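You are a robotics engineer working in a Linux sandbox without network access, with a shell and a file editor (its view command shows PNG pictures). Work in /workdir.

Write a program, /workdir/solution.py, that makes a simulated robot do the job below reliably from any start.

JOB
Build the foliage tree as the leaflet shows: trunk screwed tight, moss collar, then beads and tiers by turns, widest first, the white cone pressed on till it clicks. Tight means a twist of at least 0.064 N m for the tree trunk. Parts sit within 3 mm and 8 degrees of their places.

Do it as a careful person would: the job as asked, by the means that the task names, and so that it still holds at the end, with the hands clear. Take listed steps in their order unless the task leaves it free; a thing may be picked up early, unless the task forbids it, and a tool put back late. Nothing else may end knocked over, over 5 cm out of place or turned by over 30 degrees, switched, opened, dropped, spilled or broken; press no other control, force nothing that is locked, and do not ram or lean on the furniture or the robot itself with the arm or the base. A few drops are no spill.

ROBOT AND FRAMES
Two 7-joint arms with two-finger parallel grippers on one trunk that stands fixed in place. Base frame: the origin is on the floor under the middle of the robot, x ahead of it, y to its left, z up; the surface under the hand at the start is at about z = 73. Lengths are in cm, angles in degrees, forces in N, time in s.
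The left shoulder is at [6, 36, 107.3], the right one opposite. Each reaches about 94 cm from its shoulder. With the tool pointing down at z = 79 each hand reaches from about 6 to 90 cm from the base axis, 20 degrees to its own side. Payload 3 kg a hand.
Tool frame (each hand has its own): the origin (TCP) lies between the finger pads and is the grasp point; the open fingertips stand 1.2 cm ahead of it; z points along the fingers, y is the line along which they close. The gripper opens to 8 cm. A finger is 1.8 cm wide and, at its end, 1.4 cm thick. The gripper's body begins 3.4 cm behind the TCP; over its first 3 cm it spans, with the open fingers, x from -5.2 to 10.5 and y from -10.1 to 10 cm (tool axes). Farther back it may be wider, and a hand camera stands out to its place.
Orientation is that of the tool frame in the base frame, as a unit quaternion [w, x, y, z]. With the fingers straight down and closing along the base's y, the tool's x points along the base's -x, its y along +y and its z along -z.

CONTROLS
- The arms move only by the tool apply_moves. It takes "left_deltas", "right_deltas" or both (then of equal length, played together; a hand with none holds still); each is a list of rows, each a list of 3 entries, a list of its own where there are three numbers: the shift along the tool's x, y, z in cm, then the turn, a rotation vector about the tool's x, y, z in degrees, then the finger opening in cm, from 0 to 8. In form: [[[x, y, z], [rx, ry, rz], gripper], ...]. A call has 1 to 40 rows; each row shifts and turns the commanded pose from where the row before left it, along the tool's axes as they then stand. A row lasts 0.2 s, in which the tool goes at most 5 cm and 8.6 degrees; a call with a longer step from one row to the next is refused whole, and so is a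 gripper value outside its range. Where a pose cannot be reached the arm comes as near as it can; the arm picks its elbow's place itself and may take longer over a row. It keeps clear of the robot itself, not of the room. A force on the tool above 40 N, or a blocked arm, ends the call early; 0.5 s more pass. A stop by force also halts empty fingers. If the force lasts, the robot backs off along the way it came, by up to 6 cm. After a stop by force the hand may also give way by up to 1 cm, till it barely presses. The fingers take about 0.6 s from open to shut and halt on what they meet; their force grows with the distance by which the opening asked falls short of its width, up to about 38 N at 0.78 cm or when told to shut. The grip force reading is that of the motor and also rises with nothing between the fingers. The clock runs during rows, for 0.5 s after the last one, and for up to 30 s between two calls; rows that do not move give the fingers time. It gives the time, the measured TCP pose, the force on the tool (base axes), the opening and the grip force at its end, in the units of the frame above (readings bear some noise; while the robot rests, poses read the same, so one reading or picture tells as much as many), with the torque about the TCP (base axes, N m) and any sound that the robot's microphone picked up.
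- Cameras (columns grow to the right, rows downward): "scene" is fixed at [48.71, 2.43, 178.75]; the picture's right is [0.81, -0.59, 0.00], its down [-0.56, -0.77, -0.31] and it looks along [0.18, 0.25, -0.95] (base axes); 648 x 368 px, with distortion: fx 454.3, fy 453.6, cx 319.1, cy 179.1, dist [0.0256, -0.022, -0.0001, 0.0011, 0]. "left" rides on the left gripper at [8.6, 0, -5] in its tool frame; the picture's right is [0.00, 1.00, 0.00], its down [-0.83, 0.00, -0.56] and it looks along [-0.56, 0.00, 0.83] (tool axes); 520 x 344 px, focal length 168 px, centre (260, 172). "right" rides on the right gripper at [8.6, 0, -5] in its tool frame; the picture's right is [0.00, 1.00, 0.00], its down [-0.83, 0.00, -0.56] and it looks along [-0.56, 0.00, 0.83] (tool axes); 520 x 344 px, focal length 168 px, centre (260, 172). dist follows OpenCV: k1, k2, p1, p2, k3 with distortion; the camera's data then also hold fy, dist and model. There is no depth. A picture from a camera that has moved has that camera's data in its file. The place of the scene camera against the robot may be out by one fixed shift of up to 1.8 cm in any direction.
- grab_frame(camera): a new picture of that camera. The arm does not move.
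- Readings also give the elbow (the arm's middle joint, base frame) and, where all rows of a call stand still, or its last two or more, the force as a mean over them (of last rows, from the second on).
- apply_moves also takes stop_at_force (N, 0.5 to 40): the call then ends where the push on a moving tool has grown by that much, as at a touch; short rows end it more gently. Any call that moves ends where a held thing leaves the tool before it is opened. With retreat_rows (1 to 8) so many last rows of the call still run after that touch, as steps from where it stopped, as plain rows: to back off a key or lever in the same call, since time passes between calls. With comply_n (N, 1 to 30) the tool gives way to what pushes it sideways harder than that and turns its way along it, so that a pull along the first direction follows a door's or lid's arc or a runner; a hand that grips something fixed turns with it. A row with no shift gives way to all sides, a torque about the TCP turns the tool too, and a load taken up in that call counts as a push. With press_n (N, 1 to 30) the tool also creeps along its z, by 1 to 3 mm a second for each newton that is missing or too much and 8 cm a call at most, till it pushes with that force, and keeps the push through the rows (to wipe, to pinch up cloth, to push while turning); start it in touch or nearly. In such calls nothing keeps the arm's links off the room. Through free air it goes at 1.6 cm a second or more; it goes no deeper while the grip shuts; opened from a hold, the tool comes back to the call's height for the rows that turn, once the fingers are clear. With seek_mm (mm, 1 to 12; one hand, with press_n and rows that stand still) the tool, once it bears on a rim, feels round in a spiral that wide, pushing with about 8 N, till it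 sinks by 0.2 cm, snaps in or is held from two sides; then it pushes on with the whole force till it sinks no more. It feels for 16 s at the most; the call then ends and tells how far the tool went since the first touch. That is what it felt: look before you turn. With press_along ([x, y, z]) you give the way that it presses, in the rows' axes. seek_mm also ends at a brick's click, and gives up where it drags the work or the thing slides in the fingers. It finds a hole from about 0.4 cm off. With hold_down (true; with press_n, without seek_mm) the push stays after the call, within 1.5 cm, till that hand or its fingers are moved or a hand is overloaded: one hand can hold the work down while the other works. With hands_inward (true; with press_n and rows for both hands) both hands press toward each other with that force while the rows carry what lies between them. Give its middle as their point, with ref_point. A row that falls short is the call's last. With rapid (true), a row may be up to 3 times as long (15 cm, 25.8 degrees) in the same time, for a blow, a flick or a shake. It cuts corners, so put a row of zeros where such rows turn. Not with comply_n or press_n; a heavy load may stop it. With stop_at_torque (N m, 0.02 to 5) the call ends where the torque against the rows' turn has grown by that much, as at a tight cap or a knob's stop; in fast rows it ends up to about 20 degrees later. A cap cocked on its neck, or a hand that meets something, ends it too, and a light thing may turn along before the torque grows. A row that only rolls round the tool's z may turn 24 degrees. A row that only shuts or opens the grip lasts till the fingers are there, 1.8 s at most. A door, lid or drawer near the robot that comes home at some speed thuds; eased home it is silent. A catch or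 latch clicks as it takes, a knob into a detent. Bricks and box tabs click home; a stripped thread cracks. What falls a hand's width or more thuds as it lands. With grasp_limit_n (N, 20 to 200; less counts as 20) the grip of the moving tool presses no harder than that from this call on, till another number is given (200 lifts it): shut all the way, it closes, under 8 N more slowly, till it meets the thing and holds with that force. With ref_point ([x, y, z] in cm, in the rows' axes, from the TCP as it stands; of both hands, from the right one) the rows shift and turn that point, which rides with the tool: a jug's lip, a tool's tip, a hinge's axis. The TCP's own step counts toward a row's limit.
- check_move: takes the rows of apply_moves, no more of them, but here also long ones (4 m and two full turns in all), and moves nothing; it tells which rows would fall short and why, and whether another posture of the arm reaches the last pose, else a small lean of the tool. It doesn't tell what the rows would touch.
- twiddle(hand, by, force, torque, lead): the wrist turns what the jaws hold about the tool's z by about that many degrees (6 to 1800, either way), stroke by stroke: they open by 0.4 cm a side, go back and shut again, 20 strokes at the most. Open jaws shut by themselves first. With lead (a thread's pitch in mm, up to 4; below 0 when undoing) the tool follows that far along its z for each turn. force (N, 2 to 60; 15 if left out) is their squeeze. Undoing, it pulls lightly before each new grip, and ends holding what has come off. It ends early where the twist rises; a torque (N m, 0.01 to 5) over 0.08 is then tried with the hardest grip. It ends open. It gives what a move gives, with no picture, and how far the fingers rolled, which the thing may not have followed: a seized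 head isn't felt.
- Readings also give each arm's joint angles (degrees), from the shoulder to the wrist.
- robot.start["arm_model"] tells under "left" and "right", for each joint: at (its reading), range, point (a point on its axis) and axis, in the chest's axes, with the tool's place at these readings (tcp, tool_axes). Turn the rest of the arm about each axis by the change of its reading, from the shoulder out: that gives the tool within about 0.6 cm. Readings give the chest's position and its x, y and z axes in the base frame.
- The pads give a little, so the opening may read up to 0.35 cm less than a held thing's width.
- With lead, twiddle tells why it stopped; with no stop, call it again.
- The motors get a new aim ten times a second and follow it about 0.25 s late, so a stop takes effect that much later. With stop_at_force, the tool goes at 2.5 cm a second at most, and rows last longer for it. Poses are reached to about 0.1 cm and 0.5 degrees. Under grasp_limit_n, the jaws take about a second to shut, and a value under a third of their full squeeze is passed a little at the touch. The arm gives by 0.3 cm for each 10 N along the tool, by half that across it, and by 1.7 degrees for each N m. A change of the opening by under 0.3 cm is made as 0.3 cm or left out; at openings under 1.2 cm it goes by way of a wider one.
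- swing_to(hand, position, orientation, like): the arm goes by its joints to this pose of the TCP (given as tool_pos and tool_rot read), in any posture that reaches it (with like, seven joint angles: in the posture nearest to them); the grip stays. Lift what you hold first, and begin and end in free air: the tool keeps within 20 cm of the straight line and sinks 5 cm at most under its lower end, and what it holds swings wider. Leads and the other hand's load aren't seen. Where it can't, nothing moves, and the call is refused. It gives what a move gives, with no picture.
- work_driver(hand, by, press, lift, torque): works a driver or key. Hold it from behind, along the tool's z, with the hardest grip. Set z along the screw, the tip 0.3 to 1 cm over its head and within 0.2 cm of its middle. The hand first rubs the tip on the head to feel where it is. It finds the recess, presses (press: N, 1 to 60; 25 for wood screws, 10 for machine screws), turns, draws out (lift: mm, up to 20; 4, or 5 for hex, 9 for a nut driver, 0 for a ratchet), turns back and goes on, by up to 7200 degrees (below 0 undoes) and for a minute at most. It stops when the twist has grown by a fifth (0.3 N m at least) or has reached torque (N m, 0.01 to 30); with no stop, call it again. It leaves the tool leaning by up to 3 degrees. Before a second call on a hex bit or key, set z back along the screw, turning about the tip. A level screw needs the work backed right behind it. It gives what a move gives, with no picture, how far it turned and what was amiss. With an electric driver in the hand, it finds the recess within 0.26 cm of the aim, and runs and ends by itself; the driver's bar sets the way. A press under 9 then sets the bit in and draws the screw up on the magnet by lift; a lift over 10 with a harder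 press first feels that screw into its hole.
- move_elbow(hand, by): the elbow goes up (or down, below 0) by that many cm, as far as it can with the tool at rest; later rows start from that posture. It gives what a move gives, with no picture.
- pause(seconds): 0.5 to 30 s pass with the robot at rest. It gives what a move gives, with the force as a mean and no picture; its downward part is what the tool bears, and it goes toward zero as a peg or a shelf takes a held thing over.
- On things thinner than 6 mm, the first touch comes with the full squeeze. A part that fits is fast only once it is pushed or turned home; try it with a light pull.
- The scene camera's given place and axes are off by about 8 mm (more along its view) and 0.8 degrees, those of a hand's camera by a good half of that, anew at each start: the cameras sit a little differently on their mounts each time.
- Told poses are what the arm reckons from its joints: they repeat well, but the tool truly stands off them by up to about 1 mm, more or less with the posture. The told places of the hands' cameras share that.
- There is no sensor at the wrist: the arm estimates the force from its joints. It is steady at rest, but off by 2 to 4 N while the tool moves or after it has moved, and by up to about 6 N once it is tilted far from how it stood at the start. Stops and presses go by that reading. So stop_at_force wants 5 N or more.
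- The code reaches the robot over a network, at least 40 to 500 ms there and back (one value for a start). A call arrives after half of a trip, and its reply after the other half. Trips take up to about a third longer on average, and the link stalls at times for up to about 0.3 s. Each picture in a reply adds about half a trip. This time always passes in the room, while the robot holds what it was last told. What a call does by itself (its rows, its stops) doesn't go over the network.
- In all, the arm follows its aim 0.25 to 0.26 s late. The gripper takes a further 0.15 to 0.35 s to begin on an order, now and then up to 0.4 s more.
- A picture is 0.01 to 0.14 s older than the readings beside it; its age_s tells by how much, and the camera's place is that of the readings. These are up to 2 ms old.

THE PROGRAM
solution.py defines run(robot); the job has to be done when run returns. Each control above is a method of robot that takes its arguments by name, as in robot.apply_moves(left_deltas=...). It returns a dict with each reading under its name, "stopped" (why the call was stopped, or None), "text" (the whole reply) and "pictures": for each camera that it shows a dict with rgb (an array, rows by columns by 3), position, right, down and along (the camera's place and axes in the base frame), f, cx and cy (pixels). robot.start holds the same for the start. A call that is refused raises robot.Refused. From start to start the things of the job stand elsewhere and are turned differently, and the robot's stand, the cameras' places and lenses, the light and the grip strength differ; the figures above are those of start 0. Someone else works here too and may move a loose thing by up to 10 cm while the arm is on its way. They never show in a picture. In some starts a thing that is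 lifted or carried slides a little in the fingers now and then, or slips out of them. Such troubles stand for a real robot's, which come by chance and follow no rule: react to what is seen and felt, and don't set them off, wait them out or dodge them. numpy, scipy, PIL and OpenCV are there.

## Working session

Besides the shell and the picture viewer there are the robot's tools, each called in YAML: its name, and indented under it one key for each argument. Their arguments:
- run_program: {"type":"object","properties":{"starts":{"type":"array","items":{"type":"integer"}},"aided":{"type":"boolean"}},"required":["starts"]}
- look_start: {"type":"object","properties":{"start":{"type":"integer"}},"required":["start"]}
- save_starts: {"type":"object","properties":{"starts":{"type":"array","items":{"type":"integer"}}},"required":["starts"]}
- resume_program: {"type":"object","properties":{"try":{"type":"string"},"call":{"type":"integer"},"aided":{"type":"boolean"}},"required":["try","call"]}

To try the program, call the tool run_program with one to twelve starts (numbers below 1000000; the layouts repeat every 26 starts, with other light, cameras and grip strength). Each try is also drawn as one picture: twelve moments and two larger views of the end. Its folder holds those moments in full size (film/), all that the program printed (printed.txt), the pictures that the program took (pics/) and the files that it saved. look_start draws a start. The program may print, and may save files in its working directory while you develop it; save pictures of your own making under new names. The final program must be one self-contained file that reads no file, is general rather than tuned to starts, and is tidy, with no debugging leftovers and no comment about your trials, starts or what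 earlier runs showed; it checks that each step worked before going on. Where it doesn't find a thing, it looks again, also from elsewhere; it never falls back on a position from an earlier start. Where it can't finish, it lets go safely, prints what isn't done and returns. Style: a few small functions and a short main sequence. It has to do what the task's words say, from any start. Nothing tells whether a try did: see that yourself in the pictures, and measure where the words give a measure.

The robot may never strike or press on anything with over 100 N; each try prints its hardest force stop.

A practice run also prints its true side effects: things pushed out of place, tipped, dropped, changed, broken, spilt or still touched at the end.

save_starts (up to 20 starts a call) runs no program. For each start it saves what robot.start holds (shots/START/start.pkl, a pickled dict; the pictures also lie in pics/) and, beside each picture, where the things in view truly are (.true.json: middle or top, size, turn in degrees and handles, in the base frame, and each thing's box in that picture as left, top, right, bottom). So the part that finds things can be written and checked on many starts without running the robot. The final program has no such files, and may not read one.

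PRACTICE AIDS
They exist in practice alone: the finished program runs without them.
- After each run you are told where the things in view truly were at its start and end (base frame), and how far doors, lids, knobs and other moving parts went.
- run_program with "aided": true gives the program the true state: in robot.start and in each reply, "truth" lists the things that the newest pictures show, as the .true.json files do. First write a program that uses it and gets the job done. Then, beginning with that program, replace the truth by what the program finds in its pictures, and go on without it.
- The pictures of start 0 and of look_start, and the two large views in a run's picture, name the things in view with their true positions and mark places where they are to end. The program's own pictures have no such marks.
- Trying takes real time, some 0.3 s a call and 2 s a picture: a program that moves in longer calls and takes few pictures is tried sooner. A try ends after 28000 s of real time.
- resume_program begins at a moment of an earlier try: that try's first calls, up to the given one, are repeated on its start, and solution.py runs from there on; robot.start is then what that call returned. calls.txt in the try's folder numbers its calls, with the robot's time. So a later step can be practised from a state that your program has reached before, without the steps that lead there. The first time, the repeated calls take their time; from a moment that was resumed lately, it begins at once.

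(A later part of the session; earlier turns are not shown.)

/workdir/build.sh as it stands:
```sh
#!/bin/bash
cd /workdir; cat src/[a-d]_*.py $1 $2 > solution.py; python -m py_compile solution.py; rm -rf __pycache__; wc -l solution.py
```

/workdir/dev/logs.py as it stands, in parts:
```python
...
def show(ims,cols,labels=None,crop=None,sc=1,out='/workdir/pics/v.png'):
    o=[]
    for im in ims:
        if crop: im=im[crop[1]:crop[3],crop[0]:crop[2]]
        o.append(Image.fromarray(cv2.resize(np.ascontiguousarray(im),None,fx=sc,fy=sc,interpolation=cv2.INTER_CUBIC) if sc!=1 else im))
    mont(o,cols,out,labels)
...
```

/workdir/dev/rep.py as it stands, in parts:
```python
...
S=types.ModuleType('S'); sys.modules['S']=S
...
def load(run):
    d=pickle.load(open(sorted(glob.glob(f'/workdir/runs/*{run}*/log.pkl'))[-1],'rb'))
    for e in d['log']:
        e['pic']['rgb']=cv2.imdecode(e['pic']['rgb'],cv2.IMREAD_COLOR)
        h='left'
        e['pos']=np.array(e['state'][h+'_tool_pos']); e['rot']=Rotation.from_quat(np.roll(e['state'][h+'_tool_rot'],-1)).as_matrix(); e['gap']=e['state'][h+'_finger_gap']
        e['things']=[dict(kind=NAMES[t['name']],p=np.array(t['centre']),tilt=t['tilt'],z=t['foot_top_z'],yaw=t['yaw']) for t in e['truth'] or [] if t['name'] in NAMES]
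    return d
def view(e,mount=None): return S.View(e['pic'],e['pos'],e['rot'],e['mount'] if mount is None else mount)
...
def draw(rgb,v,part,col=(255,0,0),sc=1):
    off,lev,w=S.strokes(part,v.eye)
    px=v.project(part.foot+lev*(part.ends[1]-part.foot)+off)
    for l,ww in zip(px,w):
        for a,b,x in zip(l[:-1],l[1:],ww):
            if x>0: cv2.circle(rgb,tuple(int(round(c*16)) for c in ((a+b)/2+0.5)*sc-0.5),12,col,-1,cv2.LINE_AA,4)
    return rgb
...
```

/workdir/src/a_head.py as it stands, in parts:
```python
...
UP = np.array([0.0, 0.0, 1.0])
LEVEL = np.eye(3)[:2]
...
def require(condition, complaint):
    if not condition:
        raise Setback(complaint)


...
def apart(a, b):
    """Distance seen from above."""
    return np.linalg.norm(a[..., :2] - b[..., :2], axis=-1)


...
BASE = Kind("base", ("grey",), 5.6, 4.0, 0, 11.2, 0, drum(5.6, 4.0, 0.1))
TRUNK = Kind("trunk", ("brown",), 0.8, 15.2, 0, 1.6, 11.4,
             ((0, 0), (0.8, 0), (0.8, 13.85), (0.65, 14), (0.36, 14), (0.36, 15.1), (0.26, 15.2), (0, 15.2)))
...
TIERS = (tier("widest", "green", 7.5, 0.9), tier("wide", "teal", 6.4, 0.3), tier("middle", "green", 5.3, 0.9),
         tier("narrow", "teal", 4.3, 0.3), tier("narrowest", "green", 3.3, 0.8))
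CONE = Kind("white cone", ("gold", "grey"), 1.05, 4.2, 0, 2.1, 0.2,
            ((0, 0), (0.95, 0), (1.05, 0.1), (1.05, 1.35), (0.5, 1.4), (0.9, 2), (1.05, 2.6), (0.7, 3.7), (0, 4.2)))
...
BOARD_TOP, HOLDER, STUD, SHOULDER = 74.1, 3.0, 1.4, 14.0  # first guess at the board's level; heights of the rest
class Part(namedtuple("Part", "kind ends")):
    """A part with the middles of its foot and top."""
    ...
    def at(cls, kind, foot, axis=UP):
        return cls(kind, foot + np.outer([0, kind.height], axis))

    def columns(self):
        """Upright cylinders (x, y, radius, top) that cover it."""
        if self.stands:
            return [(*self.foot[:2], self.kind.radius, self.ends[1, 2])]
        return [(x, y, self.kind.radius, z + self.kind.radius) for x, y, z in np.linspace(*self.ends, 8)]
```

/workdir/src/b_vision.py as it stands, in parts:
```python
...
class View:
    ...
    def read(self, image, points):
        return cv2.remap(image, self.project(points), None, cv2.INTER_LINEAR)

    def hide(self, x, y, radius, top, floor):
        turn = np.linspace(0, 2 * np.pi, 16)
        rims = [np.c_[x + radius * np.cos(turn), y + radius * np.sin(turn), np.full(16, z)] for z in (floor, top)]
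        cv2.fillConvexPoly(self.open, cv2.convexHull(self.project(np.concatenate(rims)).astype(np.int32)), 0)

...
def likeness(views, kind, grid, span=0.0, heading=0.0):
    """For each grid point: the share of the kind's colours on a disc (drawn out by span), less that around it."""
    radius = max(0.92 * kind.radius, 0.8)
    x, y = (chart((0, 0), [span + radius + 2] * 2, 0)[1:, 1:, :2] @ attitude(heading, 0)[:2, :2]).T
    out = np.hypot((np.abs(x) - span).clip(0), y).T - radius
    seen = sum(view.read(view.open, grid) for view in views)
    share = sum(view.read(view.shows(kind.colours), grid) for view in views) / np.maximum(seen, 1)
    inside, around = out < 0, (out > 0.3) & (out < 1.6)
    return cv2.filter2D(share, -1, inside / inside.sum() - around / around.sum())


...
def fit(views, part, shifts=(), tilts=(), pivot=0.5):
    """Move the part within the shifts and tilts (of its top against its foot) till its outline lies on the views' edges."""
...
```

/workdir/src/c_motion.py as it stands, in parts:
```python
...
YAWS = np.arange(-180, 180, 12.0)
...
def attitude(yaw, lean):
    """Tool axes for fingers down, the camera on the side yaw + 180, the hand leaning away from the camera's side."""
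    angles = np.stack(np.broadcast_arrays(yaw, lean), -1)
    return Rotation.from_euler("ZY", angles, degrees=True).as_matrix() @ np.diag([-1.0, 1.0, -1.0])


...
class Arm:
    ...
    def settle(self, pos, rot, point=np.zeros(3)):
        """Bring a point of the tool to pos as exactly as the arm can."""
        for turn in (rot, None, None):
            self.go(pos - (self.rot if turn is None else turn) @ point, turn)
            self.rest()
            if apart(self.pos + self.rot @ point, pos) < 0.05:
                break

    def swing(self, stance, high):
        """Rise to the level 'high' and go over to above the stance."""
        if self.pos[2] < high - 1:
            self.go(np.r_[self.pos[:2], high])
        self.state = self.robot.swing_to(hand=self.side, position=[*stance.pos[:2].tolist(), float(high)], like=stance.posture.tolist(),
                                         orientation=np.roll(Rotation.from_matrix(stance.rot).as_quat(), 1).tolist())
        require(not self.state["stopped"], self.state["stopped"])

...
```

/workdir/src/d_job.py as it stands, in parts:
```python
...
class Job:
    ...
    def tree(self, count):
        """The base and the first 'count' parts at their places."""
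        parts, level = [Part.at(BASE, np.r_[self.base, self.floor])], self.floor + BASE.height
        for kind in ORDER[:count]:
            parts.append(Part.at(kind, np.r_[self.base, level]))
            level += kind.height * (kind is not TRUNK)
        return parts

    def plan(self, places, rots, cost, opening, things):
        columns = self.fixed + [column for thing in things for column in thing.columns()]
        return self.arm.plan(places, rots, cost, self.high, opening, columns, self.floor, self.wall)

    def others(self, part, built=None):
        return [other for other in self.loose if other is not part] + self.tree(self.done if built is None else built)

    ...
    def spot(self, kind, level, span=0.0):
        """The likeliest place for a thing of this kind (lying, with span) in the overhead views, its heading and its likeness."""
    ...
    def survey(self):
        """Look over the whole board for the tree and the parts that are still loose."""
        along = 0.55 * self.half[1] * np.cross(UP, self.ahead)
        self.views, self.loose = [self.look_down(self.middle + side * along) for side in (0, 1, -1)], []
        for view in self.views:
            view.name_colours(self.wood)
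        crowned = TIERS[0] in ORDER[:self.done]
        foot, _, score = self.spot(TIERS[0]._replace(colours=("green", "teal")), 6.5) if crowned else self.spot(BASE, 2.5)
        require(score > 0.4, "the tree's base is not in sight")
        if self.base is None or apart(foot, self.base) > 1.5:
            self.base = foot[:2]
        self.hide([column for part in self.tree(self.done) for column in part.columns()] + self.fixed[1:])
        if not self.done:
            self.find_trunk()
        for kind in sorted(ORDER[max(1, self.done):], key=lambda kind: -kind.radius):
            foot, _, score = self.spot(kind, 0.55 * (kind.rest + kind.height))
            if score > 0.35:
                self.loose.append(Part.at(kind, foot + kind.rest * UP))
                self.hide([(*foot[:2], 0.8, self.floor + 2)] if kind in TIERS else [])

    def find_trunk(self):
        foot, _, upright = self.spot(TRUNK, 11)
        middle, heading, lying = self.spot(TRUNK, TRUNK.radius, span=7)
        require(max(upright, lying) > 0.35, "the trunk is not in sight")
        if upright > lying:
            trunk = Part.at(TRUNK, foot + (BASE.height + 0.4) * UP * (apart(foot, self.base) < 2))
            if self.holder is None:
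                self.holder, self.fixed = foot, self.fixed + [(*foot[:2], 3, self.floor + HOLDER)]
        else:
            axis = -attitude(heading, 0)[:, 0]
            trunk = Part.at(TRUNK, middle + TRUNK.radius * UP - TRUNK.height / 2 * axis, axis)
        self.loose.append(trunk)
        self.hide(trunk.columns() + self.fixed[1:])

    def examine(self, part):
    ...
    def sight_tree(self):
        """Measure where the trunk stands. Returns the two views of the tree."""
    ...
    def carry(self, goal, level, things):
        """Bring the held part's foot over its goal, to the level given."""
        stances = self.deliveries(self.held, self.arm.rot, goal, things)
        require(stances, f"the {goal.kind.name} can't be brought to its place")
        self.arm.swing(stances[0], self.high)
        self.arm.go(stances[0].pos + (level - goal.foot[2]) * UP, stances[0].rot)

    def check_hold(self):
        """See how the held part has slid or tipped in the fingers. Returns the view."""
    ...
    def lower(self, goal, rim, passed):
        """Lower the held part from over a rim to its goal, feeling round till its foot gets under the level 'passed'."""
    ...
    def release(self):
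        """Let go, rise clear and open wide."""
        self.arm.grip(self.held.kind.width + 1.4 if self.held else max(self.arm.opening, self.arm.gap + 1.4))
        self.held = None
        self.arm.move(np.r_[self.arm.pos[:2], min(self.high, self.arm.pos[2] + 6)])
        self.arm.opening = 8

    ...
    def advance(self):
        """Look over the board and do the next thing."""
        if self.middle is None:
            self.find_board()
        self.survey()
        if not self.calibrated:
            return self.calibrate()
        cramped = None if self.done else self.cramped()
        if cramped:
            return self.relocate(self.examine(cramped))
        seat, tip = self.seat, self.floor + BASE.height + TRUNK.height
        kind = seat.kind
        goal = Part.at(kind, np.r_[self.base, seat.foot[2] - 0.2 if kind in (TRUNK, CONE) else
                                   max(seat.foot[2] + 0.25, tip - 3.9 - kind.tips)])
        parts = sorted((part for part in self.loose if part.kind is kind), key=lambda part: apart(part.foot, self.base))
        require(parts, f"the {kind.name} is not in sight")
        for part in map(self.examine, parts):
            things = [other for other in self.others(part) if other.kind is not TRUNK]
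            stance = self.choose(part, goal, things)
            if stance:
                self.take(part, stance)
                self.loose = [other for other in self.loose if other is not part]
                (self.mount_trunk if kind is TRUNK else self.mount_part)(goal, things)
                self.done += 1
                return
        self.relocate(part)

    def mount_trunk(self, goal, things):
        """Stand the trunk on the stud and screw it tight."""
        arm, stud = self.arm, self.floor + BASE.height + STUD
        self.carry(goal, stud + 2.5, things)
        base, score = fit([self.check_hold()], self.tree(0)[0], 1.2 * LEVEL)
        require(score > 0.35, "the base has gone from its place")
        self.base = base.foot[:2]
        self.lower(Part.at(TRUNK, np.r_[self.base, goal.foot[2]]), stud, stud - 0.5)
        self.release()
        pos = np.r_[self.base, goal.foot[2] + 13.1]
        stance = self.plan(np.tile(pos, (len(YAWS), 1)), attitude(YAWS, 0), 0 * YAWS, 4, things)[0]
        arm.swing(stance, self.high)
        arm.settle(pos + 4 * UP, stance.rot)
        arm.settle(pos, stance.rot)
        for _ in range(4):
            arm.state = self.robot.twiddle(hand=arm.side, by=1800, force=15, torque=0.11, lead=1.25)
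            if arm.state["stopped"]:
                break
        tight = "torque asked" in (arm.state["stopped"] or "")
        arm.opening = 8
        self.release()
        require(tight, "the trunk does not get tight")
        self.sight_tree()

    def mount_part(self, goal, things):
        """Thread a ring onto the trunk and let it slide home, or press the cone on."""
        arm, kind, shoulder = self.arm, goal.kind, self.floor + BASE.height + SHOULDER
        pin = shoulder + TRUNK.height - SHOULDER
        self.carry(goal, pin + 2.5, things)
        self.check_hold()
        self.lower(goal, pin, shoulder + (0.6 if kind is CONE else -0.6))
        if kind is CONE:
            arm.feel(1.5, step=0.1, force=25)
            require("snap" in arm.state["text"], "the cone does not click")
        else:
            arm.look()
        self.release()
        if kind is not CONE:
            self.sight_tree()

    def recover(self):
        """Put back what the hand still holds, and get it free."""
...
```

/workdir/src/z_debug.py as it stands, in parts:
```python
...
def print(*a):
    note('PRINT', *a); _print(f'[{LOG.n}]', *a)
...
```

```bash
cd /workdir; python - <<'E'
s=open('src/b_vision.py').read()
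s=s.replace("np.maximum(seen, 1)","np.maximum(seen, min(2, len(views)))")
open('src/b_vision.py','w').write(s)
s=open('src/a_head.py').read()
s=s.replace('("gold", "grey")','("gold",)')
open('src/a_head.py','w').write(s)
s=open('src/d_job.py').read()
s=s.replace('''        self.hide([column for part in self.tree(self.done) for column in part.columns()] + self.fixed[1:])
        if not self.done:
            self.find_trunk()
''','''        if not self.done:
            self.find_trunk()
        self.hide([column for part in self.others(None) for column in part.columns()] + self.fixed[1:])
''')
s=s.replace('''        self.hide(trunk.columns() + self.fixed[1:])
''','')
s=s.replace("self.spot(kind, 0.55 * (kind.rest + kind.height))","self.spot(kind, 1.2 if kind in TIERS else 0.7)")
a=s.index("    def mount_trunk(self"); b=s.index("    def mount_part")
s=s[:a]+'''    def stand_trunk(self, goal, things):
        """Stand the trunk on the base's stud."""
        stud = self.floor + BASE.height + STUD
        self.carry(goal, stud + 2.5, things)
        base, score = fit([self.check_hold()], self.tree(0)[0], 1.2 * LEVEL)
        require(score > 0.35, "the base has gone from its place")
        self.base = base.foot[:2]
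        self.lower(Part.at(TRUNK, np.r_[self.base, goal.foot[2]]), stud, stud - 0.5)
        self.release()

    def screw_trunk(self):
        arm = self.arm
        self.sight_tree()
        pos = np.r_[self.base, self.floor + BASE.height + 13]
        stance = self.plan(np.tile(pos, (len(YAWS), 1)), attitude(YAWS, 0), 0 * YAWS, 4, self.tree(0))[0]
        arm.swing(stance, self.high)
        arm.settle(pos + 4 * UP, stance.rot)
        arm.settle(pos, stance.rot)
        for _ in range(4):
            arm.state = self.robot.twiddle(hand=arm.side, by=1800, force=15, torque=0.11, lead=1.25)
            if arm.state["stopped"]:
                break
        tight = "torque asked" in (arm.state["stopped"] or "")
        self.release()
        require(tight, "the trunk does not get tight")
        self.sight_tree()
        self.done += 1

'''+s[b:]
s=s.replace('''                (self.mount_trunk if kind is TRUNK else self.mount_part)(goal, things)
                self.done += 1
                return
''','''                return (self.stand_trunk if kind is TRUNK else self.mount_part)(goal, things)
''')
s=s.replace('''        require(parts, f"the {kind.name} is not in sight")
''','''        require(parts, f"the {kind.name} is not in sight")
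        if kind is TRUNK and parts[0].stands and apart(parts[0].foot, self.base) < 2:
            return self.screw_trunk()
''')
s=s.replace('''        if kind is not CONE:
            self.sight_tree()
''','''        if kind is not CONE:
            self.sight_tree()
        self.done += 1
''')
open('src/d_job.py','w').write(s)
E
./build.sh src/z_debug.py
python - <<'E'
import sys,time; sys.path.insert(0,'/workdir/dev')
from rep import *
d=load('012_start101'); j=survey(d,15)
j=survey(d,4)
E
```

```text
864 solution.py
base(67.7,28.0):0.69 trunk(67.7,15.2):0.70 trunk(68.0,13.2):0.44 widest ti(82.5,57.2):0.51 wide tier(83.7,-2.8):0.67 middle ti(81.7,11.8):0.43 narrow ti(79.2,42.5):0.48 narrowest(69.5,50.0):0.64 moss coll(67.2,40.0):0.89 bead(79.7,21.8):0.57 bead(72.2,3.2):0.56 bead(79.7,27.5):0.54 bead(70.5,9.0):0.52 bead(79.7,33.2):0.48 white con(85.0,30.5):0.49
base(68.0,28.0):0.70 trunk(68.0,15.2):0.72 trunk(68.2,13.0):0.43 widest ti(82.7,57.5):0.53 wide tier(83.7,-2.8):0.67 middle ti(81.7,11.8):0.43 narrow ti(79.7,42.5):0.49 narrowest(69.5,49.8):0.64 moss coll(67.2,40.0):0.87 bead(72.5,3.0):0.62 bead(79.7,27.5):0.59 bead(70.7,9.0):0.55 bead(80.0,21.8):0.53 bead(79.7,33.5):0.45 white con(85.2,30.5):0.53
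```

run_program:
  starts: [101,104]
  aided: true

```text
start 101: the program ran to its end; ended at 483 s after 274 calls; force stops 0; side effects: none; picture: runs/013_start101/film.png
truly, at the start (base frame, cm): moss collar middle [67.2, 40.0, 74.6], turned -90.0 degrees; spacer bead middle [79.7, 33.3, 74.7], turned -90.0 degrees; widest tier middle [82.7, 58.0, 75.2], turned -90.0 degrees; spacer bead middle [79.6, 27.5, 74.7], turned -90.0 degrees; wide tier middle [83.7, -3.5, 74.9], turned -90.0 degrees; spacer bead middle [79.7, 21.7, 74.7], turned -90.0 degrees; middle tier middle [81.7, 11.3, 75.2], turned -90.0 degrees; spacer bead middle [70.2, 9.0, 74.7], turned -90.0 degrees; narrow tier middle [79.7, 42.7, 74.9], turned -90.0 degrees; spacer bead middle [72.3, 3.0, 74.7], turned -90.0 degrees; narrowest tier middle [69.2, 50.0, 75.2], turned -90.0 degrees; tree trunk middle [67.7, 16.0, 81.7], turned -90.0 degrees; white cone topper middle [85.4, 30.5, 76.2], turned -90.0 degrees; concrete tree base middle [67.7, 27.5, 76.8], turned -90.0 degrees
truly, at the end (base frame, cm): moss collar middle [67.2, 40.0, 74.6], turned -90.0 degrees; spacer bead middle [65.3, -2.8, 74.7], turned -42.0 degrees; widest tier middle [82.7, 58.0, 75.2], turned -90.0 degrees; spacer bead middle [65.4, 58.7, 74.7], turned 28.0 degrees; wide tier middle [83.7, -3.5, 74.9], turned -90.0 degrees; spacer bead middle [65.4, 4.7, 74.7], turned -174.0 degrees; middle tier middle [81.7, 11.3, 75.2], turned -90.0 degrees; spacer bead middle [70.2, 9.0, 74.7], turned -90.0 degrees; narrow tier middle [79.7, 42.7, 74.9], turned -90.0 degrees; spacer bead middle [72.3, 3.0, 74.7], turned -90.0 degrees; narrowest tier middle [69.2, 50.0, 75.2], turned -90.0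 degrees; tree trunk middle [76.2, 28.5, 77.5], turned -70.0 degrees; white cone topper middle [69.9, 63.5, 76.2], turned -66.0 degrees; concrete tree base middle [67.7, 27.5, 76.8], turned -90.0 degrees
[190] Setback: the bead has gone from its place
[206] Setback: the bead has gone from its place
[222] Setback: the bead has gone from its place
[238] Setback: the bead has gone from its place
[254] Setback: the bead has gone from its place
[270] Setback: the bead has gone from its place
[274] Not done (the bead has gone from its place): trunk, moss collar, bead, widest tier, bead, wide tier, bead, middle tier, bead, narrow tier, bead, narrowest tier, white cone.

start 104: the program ran to its end; ended at 676 s after 435 calls; force stops 0; side effects: tree trunk on the floor; picture: runs/013_start104/film.png
truly, at the start (base frame, cm): moss collar middle [67.2, 40.0, 74.6], turned -90.0 degrees; spacer bead middle [79.7, 33.3, 74.7], turned -90.0 degrees; widest tier middle [82.7, 58.0, 75.2], turned -90.0 degrees; spacer bead middle [79.6, 27.5, 74.7], turned -90.0 degrees; wide tier middle [83.7, -3.5, 74.9], turned -90.0 degrees; spacer bead middle [79.7, 21.7, 74.7], turned -90.0 degrees; middle tier middle [81.7, 11.3, 75.2], turned -90.0 degrees; spacer bead middle [70.2, 9.0, 74.7], turned -90.0 degrees; narrow tier middle [79.7, 42.7, 74.9], turned -90.0 degrees; spacer bead middle [72.3, 3.0, 74.7], turned -90.0 degrees; narrowest tier middle [69.2, 50.0, 75.2], turned -90.0 degrees; tree trunk middle [67.7, 16.0, 81.7], turned -90.0 degrees; white cone topper middle [85.4, 30.5, 76.2], turned -90.0 degrees; concrete tree base middle [67.7, 27.5, 76.8], turned -90.0 degrees
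truly, at the end (base frame, cm): moss collar middle [67.2, 40.0, 74.6], turned -90.0 degrees; spacer bead middle [65.2, -2.6, 74.7], turned -42.0 degrees; widest tier middle [82.7, 58.0, 75.2], turned -90.0 degrees; spacer bead middle [65.1, 4.9, 74.7], turned -54.0 degrees; wide tier middle [83.7, -3.5, 74.9], turned -90.0 degrees; middle tier middle [81.7, 11.3, 75.2], turned -90.0 degrees; spacer bead middle [70.2, 9.0, 74.7], turned -90.0 degrees; narrow tier middle [79.7, 42.7, 74.9], turned -90.0 degrees; spacer bead middle [72.3, 3.0, 74.7], turned -90.0 degrees; narrowest tier middle [69.2, 50.0, 75.2], turned -90.0 degrees; tree trunk middle [28.8, -6.4, 0.8], turned -108.0 degrees; white cone topper middle [65.1, -10.0, 76.2], turned -89.0 degrees; concrete tree base middle [67.7, 27.5, 76.8], turned -90.0 degrees
[60] Setback: the bead has gone from its place
[257] Setback: the trunk does not go on
[351] Setback: the trunk has gone from its place
[371] Setback: the trunk has gone from its place
[391] Setback: the trunk has gone from its place
[411] Setback: the trunk has gone from its place
[431] Setback: the trunk has gone from its place
[435] Not done (the trunk has gone from its place): trunk, moss collar, bead, widest tier, bead, wide tier, bead, middle tier, bead, narrow tier, bead, narrowest tier, white cone.
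```

```bash
cd /workdir; cat > dev/n.sh <<'E'
#!/bin/bash
# n.sh RUN from to [all]
f=$(ls -d /workdir/runs/*$1*|tail -1)/notes.txt
awk -v a=${2:-0} -v b=${3:-99999} -v all=${4:-0} '/^  #/{n=substr($1,2)+0} n>=a&&n<=b{ if ($0 ~ /^  #/ && !all && $0 !~ /stopped|heard|REFUSED/) next; print}' $f | sed 's/(left hand): the force on the tool changed by as muc/touch/; s/ q \[[^]]*\] stopped/ stopped/' | cut -c1-${W:-230}
E
chmod +x dev/n.sh; dev/n.sh 013_start101 50 195
```

```text
SURVEY done=0 pic15 base(67.9,27.8):0.68 trunk(67.9,15.1):0.70 trunk(67.9,13.3):0.42 widest ti(82.9,57.6):0.54 wide tier(83.4,-2.7):0.66 middle ti(81.6,11.6):0.47 narrow ti(79.1,42.6):0.49 narrowest(69.4,49.8):0.62 moss coll(67.1,
FIT examine bead pic15 score 0.68 foot [79.63 27.45 74.01] moved [ 0.01 -0.15 -0.13] axis [0. 0. 1.] err [ 0.03 -0.05] top -0.09 tilt 0
CHOOSE bead [79.63 27.45 74.15] -> [65.36 58.72 74.15] room 2.9 z [ 0.17  0.04 -0.98] q [  -5.   33.   16.   82.  -14.   58. -153.]
FIT relocate/take bead pic16 score 0.59 foot [79.62 27.45 74.15] moved [-0.    0.01  0.  ] axis [0. 0. 1.] err [ 0.02 -0.05] top 0.05 tilt 0
  #68 114s apply relocate/set_down [65.42, 58.69, 75.66] gap 2.41 F [2.6, 0.4, 3.4] stopped in row 19 touch
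SURVEY done=0 pic19 base(67.9,27.8):0.68 trunk(67.9,14.8):0.71 trunk(67.9,13.3):0.42 widest ti(82.4,57.3):0.53 wide tier(83.6,-2.9):0.66 middle ti(81.6,11.6):0.45 narrow ti(79.6,42.6):0.49 narrowest(69.4,49.8):0.65 moss coll(67.1,
FIT examine bead pic19 score 0.66 foot [79.69 21.64 74.07] moved [ 0.08 -0.2  -0.08] axis [0. 0. 1.] err [-0.01 -0.06] top -0.03 tilt 0
CHOOSE bead [79.69 21.64 74.15] -> [65.36  4.72 74.15] room 2.3 z [-0.16 -0.07 -0.98] q [ 8. 54.  3. 39.  3. 95. 34.]
FIT relocate/take bead pic20 score 0.61 foot [79.72 21.7  74.15] moved [0.03 0.05 0.  ] axis [0. 0. 1.] err [ 0.02 -0.  ] top 0.05 tilt 0
SURVEY done=0 pic23 base(67.9,27.8):0.68 trunk(67.9,14.8):0.70 trunk(67.9,14.6):0.40 widest ti(82.4,57.3):0.53 wide tier(83.6,-2.9):0.66 middle ti(81.6,11.6):0.48 narrow ti(79.1,42.6):0.49 narrowest(69.1,49.8):0.64 moss coll(67.1,
FIT examine bead pic23 score 0.68 foot [79.64 33.29 74.08] moved [ 0.03 -0.06 -0.07] axis [0. 0. 1.] err [-0.06 -0.01] top -0.02 tilt 0
CHOOSE bead [79.64 33.29 74.15] -> [65.36 -2.78 74.15] room 2.9 z [ 0.17  0.   -0.98] q [   2.   30.   -0.   84.   -0.   56. -178.]
FIT relocate/take bead pic24 score 0.61 foot [79.7  33.28 74.15] moved [ 0.06 -0.01  0.  ] axis [0. 0. 1.] err [-0.   -0.02] top 0.05 tilt 0
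  #118 208s apply relocate/set_down [65.31, -2.8, 75.55] gap 2.52 F [2.5, 3.4, 3.3] stopped in row 19 touch
SURVEY done=0 pic27 base(67.6,27.8):0.68 trunk(67.9,14.8):0.71 trunk(67.9,14.6):0.42 widest ti(82.6,57.3):0.53 wide tier(83.4,-2.9):0.66 middle ti(81.4,11.8):0.46 narrow ti(79.4,42.3):0.49 narrowest(69.4,49.8):0.63 moss coll(67.1,
FIT examine white cone pic27 score 0.60 foot [85.32 30.51 74.24] moved [ 0.21 -0.08  0.09] axis [0. 0. 1.] err [-0.08  0.01] top 0.14 tilt 0
CHOOSE white cone [85.32 30.51 74.15] -> [69.86 63.22 74.15] room 3.2 z [ 0.17  0.   -0.98] q [   4.   44.   -0.   61.   -0.   65. -176.]
FIT relocate/take white cone pic28 score 0.56 foot [85.3  30.44 74.15] moved [-0.02 -0.07  0.  ] axis [0. 0. 1.] err [-0.1  -0.06] top 0.05 tilt 0
SURVEY done=0 pic31 base(67.9,27.8):0.69 trunk(67.9,14.8):0.71 trunk(67.9,14.6):0.43 widest ti(82.6,57.3):0.54 wide tier(83.4,-2.7):0.67 middle ti(81.6,11.6):0.45 narrow ti(79.4,42.6):0.50 narrowest(69.1,50.1):0.61 moss coll(67.1,
FIT examine trunk pic31 score 0.59 foot [67.65 15.9  74.19] moved [-0.21  1.05  0.05] axis [0. 0. 1.] err [-0.05 -0.1 ] top 0.19 tilt 0
CHOOSE trunk [67.65 15.9  74.15] -> [67.86 27.85 77.95] room 11.7 z [ 0.  0. -1.] q [  18.   19.   -0.   98.   -0.   62. -150.]
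FIT take trunk pic33 score 0.63 foot [67.64 16.06 74.15] moved [-0.01  0.17  0.  ] axis [0. 0. 1.] err [-0.06  0.06] top 0.15 tilt 0
FIT stand_trunk/check_hold trunk pic34 score 0.71 foot [67.1  27.57 80.66] moved [-0.77 -0.18 -0.83] axis [0.06 0.01 1.  ] err [-0.35 -0.04] top -1.24 tilt 0
FIT stand_trunk base pic34 score 0.47 foot [67.59 27.47 74.15] moved [-0.28 -0.37  0.  ] axis [0. 0. 1.] err [-0.11 -0.03] top -1.35 tilt 0
LOWERED trunk [67.67 27.42 78.22] goal [67.59 27.47 77.95]
SURVEY done=0 pic37 base(67.6,27.8):0.64 trunk(66.1,5.6):0.44 trunk(76.6,26.8):0.34 widest ti(82.4,57.3):0.53 wide tier(83.4,-2.7):0.66 middle ti(81.6,11.6):0.45 narrow ti(79.4,42.6):0.50 narrowest(69.4,49.8):0.63 moss coll(67.1,4
FIT examine bead pic37 score 0.43 foot [81.24 29.06 73.93] moved [-0.12 -0.04 -0.22] axis [0. 0. 1.] err [11.04 20.06] top -0.17 tilt 0
FIT examine bead pic37 score 0.40 foot [82.17 29.3  74.27] moved [ 0.21  0.21 -1.18] axis [-0.97 -0.25  0.  ] err [11.37 20.15] top -1.03 tilt 0
FIT examine bead pic37 score 0.40 foot [82.24 29.36 74.19] moved [ 0.36 -0.04 -1.26] axis [-0.95 -0.32  0.  ] err [11.46 20.16] top -1.11 tilt 0
FIT examine bead pic37 score 0.43 foot [81.89 29.72 74.37] moved [ 0.22  0.1  -1.08] axis [-0.75 -0.67  0.  ] err [11.22 20.3 ] top -0.93 tilt 0
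FIT examine bead pic37 score 0.52 foot [81.23 29.82 74.69] moved [-0.14  0.12 -0.76] axis [-0.01 -1.    0.  ] err [11.02 20.22] top -0.61 tilt 0
FIT examine bead pic37 score 0.49 foot [80.97 29.45 74.52] moved [-0.09 -0.16 -0.93] axis [ 0.7  -0.72  0.  ] err [11.2  20.01] top -0.78 tilt 0
FIT examine bead pic37 score 0.42 foot [81.04 29.21 74.29] moved [ 0.19 -0.19 -1.15] axis [ 0.97 -0.25  0.  ] err [11.44 20.05] top -1.01 tilt 0
FIT examine bead pic37 score 0.40 foot [80.97 28.99 74.27] moved [ 0.21 -0.1  -1.18] axis [0.97 0.25 0.  ] err [11.37 20.15] top -1.03 tilt 0
FIT examine bead pic37 score 0.40 foot [81.09 28.96 74.19] moved [ 0.24  0.16 -1.26] axis [0.95 0.32 0.  ] err [11.46 20.16] top -1.11 tilt 0
FIT examine bead pic37 score 0.43 foot [80.95 28.88 74.37] moved [-0.12  0.3  -1.08] axis [0.75 0.67 0.  ] err [11.22 20.3 ] top -0.93 tilt 0
FIT examine bead pic37 score 0.52 foot [81.21 28.62 74.69] moved [-0.15  0.12 -0.76] axis [0.01 1.   0.  ] err [11.02 20.22] top -0.61 tilt 0
FIT examine bead pic37 score 0.48 foot [81.83 28.56 74.52] moved [ 0.17 -0.01 -0.93] axis [-0.7   0.72  0.  ] err [11.2  20.01] top -0.78 tilt 0
FIT examine bead pic37 score 0.42 foot [82.24 28.89 74.29] moved [ 0.36  0.1  -1.15] axis [-0.97  0.25  0.  ] err [11.44 20.05] top -1.01 tilt 0
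CHOOSE bead [81.23 29.82 74.69] -> [65.88 -0.09 75.45] room 2.4 z [-0.09 -0.15 -0.98] q [ 0. 49.  5. 50.  5. 86. 63.]
FIT relocate/take bead pic38 score 0.35 foot [81.16 29.63 74.69] moved [-0.06 -0.19  0.  ] axis [ 0.46 -0.89  0.  ] err [11.28 20.02] top -0.61 tilt 0
PRINT Setback: the bead has gone from its place
```

View /workdir/runs/013_start101/film.png

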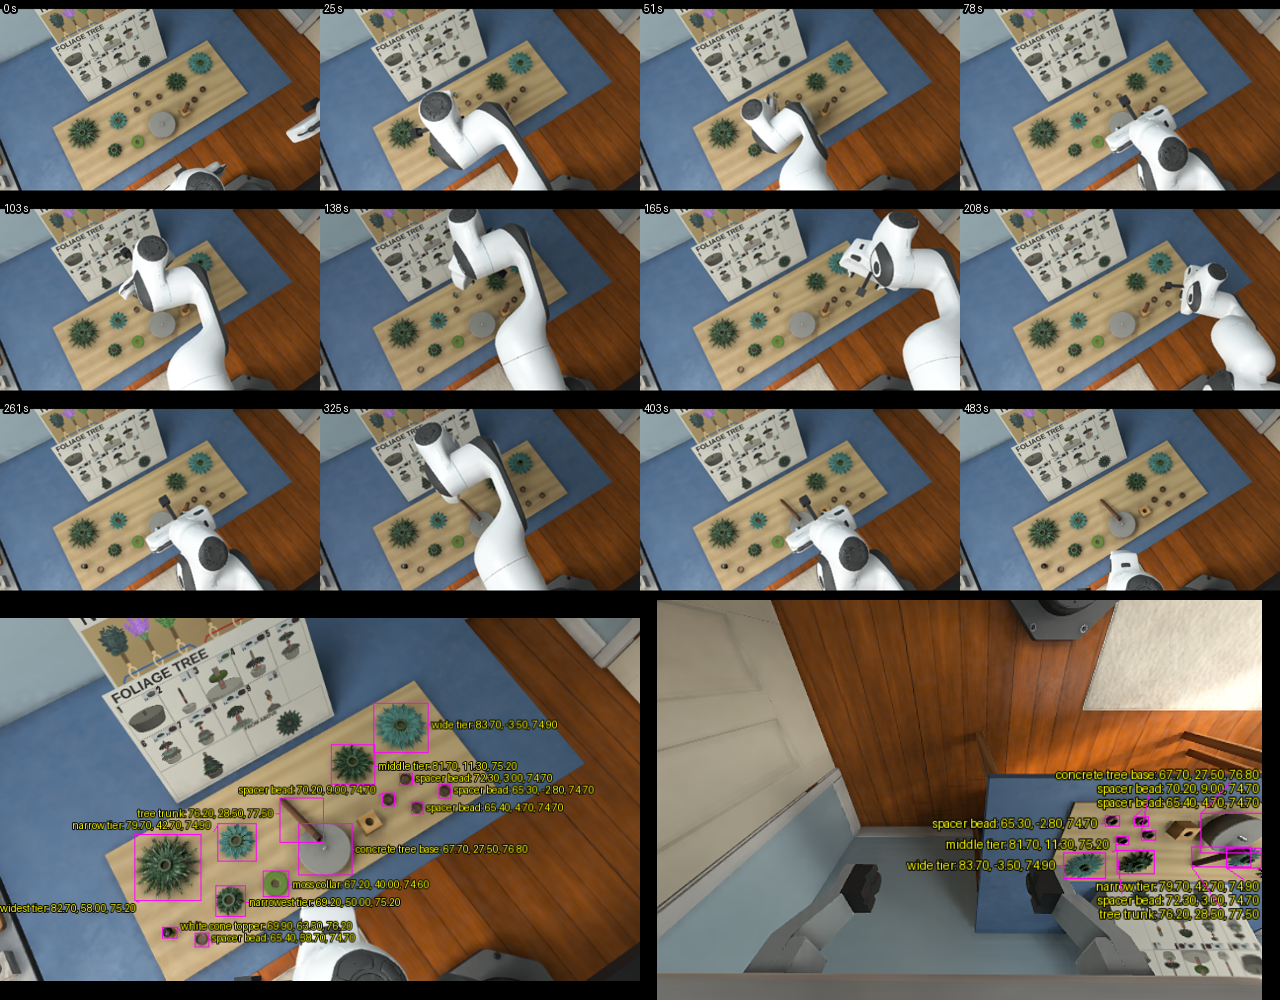

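```bash
cd /workdir; dev/n.sh 013_start104 50 270 | grep -v SURVEY | tail -32; dev/n.sh 013_start101 160 178 1; python - <<'E'
import sys,time; sys.path.insert(0,'/workdir/dev')
from rep import *
ims=[]
for r in ('013_start101','013_start104'):
    d=load(r); L=d['log']
    f=[f for f in d['fits'] if 'check_hold' in f['tag']][0]; e=L[f['pic']]; v=view(e)
    t=[t for t in e['things'] if t['kind']=='trunk'][0]; print(t)
    im=cv2.resize(e['pic']['rgb'],None,fx=4,fy=4,interpolation=cv2.INTER_CUBIC); ims.append(im[300:1376,740:1340].copy())
    draw(im,v,S.Part(S.TRUNK,f['ends']),(255,0,0),4); draw(im,v,S.Part.at(S.TRUNK,t['p']-[0,0,7.6]),(0,0,255),4)
    ims.append(im[300:1376,740:1340])
show(ims,4,sc=0.8)
E
```

```text
CHOOSE bead [79.64 27.41 74.11] -> [65.01  4.74 74.11] room 2.8 z [ 0.34  0.   -0.94] q [  -5.   27.   14.   94.  -13.   41. -165.]
FIT relocate/take bead pic24 score 0.55 foot [79.59 27.45 74.11] moved [-0.05  0.03  0.  ] axis [0. 0. 1.] err [-0.01 -0.05] top 0.01 tilt 0
FIT examine bead pic27 score 0.61 foot [79.68 33.25 74.02] moved [-0.08 -0.12 -0.09] axis [0. 0. 1.] err [-0.02 -0.05] top -0.08 tilt 0
CHOOSE bead [79.68 33.25 74.11] -> [65.01 -2.76 74.11] room 2.9 z [ 0.17  0.   -0.98] q [   2.   30.   -0.   84.   -0.   55. -178.]
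FIT relocate/take bead pic28 score 0.58 foot [79.68 33.25 74.11] moved [-0.01  0.01  0.  ] axis [0. 0. 1.] err [-0.02 -0.05] top 0.01 tilt 0
FIT examine white cone pic31 score 0.56 foot [85.33 30.47 74.32] moved [0.32 0.11 0.21] axis [0. 0. 1.] err [-0.07 -0.03] top 0.22 tilt 0
CHOOSE white cone [85.33 30.47 74.11] -> [ 65.01 -10.26  74.11] room 3.5 z [ 0.12  0.13 -0.98] q [   8.   49.   -5.   52.   -4.   73. -126.]
FIT relocate/take white cone pic32 score 0.55 foot [85.34 30.39 74.11] moved [ 0.01 -0.08  0.  ] axis [0. 0. 1.] err [-0.06 -0.11] top 0.01 tilt 0
FIT examine trunk pic35 score 0.55 foot [67.64 15.79 74.05] moved [-0.12  0.42 -0.06] axis [0. 0. 1.] err [-0.06 -0.21] top 0.05 tilt 0
CHOOSE trunk [67.64 15.79 74.11] -> [67.76 27.36 77.91] room 11.7 z [ 0.  0. -1.] q [  18.   19.    0.   98.    0.   62. -150.]
FIT take trunk pic37 score 0.59 foot [67.64 15.99 74.11] moved [0.  0.2 0. ] axis [0. 0. 1.] err [-0.06 -0.01] top 0.11 tilt 0
FIT stand_trunk/check_hold trunk pic38 score 0.67 foot [66.79 27.27 81.93] moved [-0.88 -0.17  0.4 ] axis [0.07 0.01 1.  ] err [-0.38 -0.03] top -0.07 tilt 0
FIT stand_trunk base pic38 score 0.47 foot [67.48 27.43 74.11] moved [-0.28  0.06  0.  ] axis [0. 0. 1.] err [-0.22 -0.07] top -1.39 tilt 0
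  #192 338s apply stand_trunk/lower [67.6, 27.48, 92.14] gap 1.55 F [0.5, -1.8, 0.5] stopped in row 6 touchh
  #195 342s apply stand_trunk/lower [67.69, 27.46, 92.14] gap 1.55 F [0.8, 0.0, 0.2] stopped in row 5 touchh
  #198 347s apply stand_trunk/lower [67.6, 27.52, 92.16] gap 1.55 F [0.3, 0.3, 0.3] stopped in row 5 touchh
  #201 350s apply stand_trunk/lower [67.41, 27.63, 92.15] gap 1.55 F [0.5, -1.8, 0.8] stopped in row 4 touchh
  #208 359s apply stand_trunk/lower [67.35, 27.51, 92.14] gap 1.55 F [-0.3, 1.2, -0.2] stopped in row 5 touchh
  #213 366s apply stand_trunk/lower [67.33, 27.29, 92.16] gap 1.55 F [0.8, -0.5, 0.5] stopped in row 5 touchh
  #216 369s apply stand_trunk/lower [67.6, 27.32, 92.15] gap 1.55 F [0.4, -0.8, 1.0] stopped in row 4 touchh
  #219 374s apply stand_trunk/lower [67.89, 27.45, 92.15] gap 1.55 F [0.8, -0.2, -0.5] stopped in row 6 touchh
  #226 382s apply stand_trunk/lower [67.88, 27.53, 92.13] gap 1.55 F [0.1, -0.2, 1.0] stopped in row 5 touchh
  #231 389s apply stand_trunk/lower [67.65, 27.76, 92.14] gap 1.55 F [1.9, 1.0, 0.7] stopped in row 6 touchh
  #234 393s apply stand_trunk/lower [67.32, 27.72, 92.15] gap 1.55 F [1.4, -1.0, 1.4] stopped in row 4 touchh
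  #241 401s apply stand_trunk/lower [67.26, 27.52, 92.16] gap 1.55 F [1.1, 1.3, 0.7] stopped in row 6 touchh
  #248 410s apply stand_trunk/lower [67.26, 27.39, 92.14] gap 1.55 F [0.3, 1.1, 0.7] stopped in row 5 touchh
  #251 414s apply stand_trunk/lower [67.32, 27.11, 92.15] gap 1.55 F [0.7, -0.1, 0.8] stopped in row 4 touchh
  #254 418s apply stand_trunk/lower [67.61, 27.15, 92.15] gap 1.55 F [0.4, -0.1, 2.1] stopped in row 5 touchh
  #257 422s apply stand_trunk/lower [67.79, 27.24, 92.14] gap 1.55 F [0.2, -0.2, 0.6] stopped in row 5 touchh
PRINT Setback: the trunk does not go on
  #263 433s apply recover/set_down/lower [67.71, 15.96, 89.69] gap 1.55 F [0.1, 0.0, -0.7] stopped in row 11 touch
  #270 442s apply recover/set_down/lower [67.85, 15.84, 89.69] gap 1.55 F [1.3, 0.4, 1.2] stopped in row 5 touchh
  #160 281s apply take/look_twice [68.54, 12.1, 93.86] gap 7.99 F [0.4, 3.2, 1.1] q [17, 29, 4, 98, -2, 54, -146] 
  #161 282s pause take/look_twice [68.51, 12.08, 93.87] gap 7.99 F [0.4, 4.0, 1.8] q [17, 29, 4, 98, -2, 53, -146] 
FIT take trunk pic33 score 0.63 foot [67.64 16.06 74.15] moved [-0.01  0.17  0.  ] axis [0. 0. 1.] err [-0.06  0.06] top 0.15 tilt 0
  #163 284s apply take [67.64, 16.05, 89.7] gap 3.2 F [3.6, 2.1, 1.5] q [16, 29, 2, 105, -2, 46, -149] 
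  #164 286s pause take [67.64, 16.04, 89.69] gap 3.2 F [3.6, 2.1, 1.5] q [16, 29, 2, 105, -2, 46, -149] 
  #165 288s apply take [67.67, 16.02, 86.84] gap 3.2 F [2.3, 0.4, 2.3] q [16, 32, 2, 105, -2, 43, -149] 
  #166 290s apply take [67.67, 16.02, 86.85] gap 1.51 F [2.3, 0.5, 2.3] q [16, 32, 2, 105, -2, 43, -149] 
  #167 292s apply stand_trunk/carry [67.69, 16.11, 103.11] gap 1.51 F [0.6, 0.8, 0.0] q [15, 19, 4, 99, -2, 62, -149] 
  #168 293s swing stand_trunk/carry [67.85, 27.89, 103.2] gap 1.51 F [3.2, 3.0, -0.2] q [7, 15, 1, 105, 0, 60, -160] 
  #169 294s apply stand_trunk/carry [67.87, 27.73, 94.66] gap 1.51 F [3.2, 1.8, 0.0] q [6, 21, 2, 110, -1, 49, -160] 
  #170 296s pause stand_trunk/check_hold [67.87, 27.73, 94.69] gap 1.51 F [3.3, 1.9, 0.3] q [6, 21, 1, 110, -1, 49, -160] 
FIT stand_trunk/check_hold trunk pic34 score 0.71 foot [67.1  27.57 80.66] moved [-0.77 -0.18 -0.83] axis [0.06 0.01 1.  ] err [-0.35 -0.04] top -1.24 tilt 0
FIT stand_trunk base pic34 score 0.47 foot [67.59 27.47 74.15] moved [-0.28 -0.37  0.  ] axis [0. 0. 1.] err [-0.11 -0.03] top -1.35 tilt 0
  #172 297s apply stand_trunk/lower [67.57, 27.52, 94.23] gap 1.51 F [3.2, 1.1, 2.2] q [7, 19, 1, 113, -2, 44, -158] 
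  #173 298s pause stand_trunk/lower [67.55, 27.5, 94.2] gap 1.51 F [3.1, 1.2, 2.3] q [7, 19, 1, 113, -2, 44, -158] 
  #174 301s apply stand_trunk/lower [67.6, 27.49, 92.27] gap 1.51 F [2.6, 1.7, 5.6] q [9, 21, -1, 114, -1, 41, -159] 
LOWERED trunk [67.67 27.42 78.22] goal [67.59 27.47 77.95]
  #175 303s apply stand_trunk/release [67.6, 27.5, 92.27] gap 3.02 F [2.9, 2.0, 1.8] q [9, 21, -1, 114, -1, 41, -159] 
  #176 304s apply stand_trunk/release [67.55, 27.51, 97.98] gap 3.02 F [4.6, 2.4, 2.6] q [8, 16, 0, 112, -1, 48, -159] 
  #177 306s apply survey/look_down/hover [67.6, 27.46, 103.19] gap 7.99 F [3.4, -0.8, 1.4] q [8, 13, 0, 108, -2, 56, -159] 
  #178 308s swing survey/look_down/hover [62.36, 27.72, 103.21] gap 7.99 F [3.5, 2.5, 1.8] q [8, -2, -1, 139, -15, 14, -159] 
{'kind': 'trunk', 'p': array([67.9, 27.7, 89.5]), 'tilt': 0, 'z': [82.0, 97.1], 'yaw': -90.0}
{'kind': 'trunk', 'p': array([67.7, 27.4, 89.6]), 'tilt': 0, 'z': [82.0, 97.2], 'yaw': -90.0}
```

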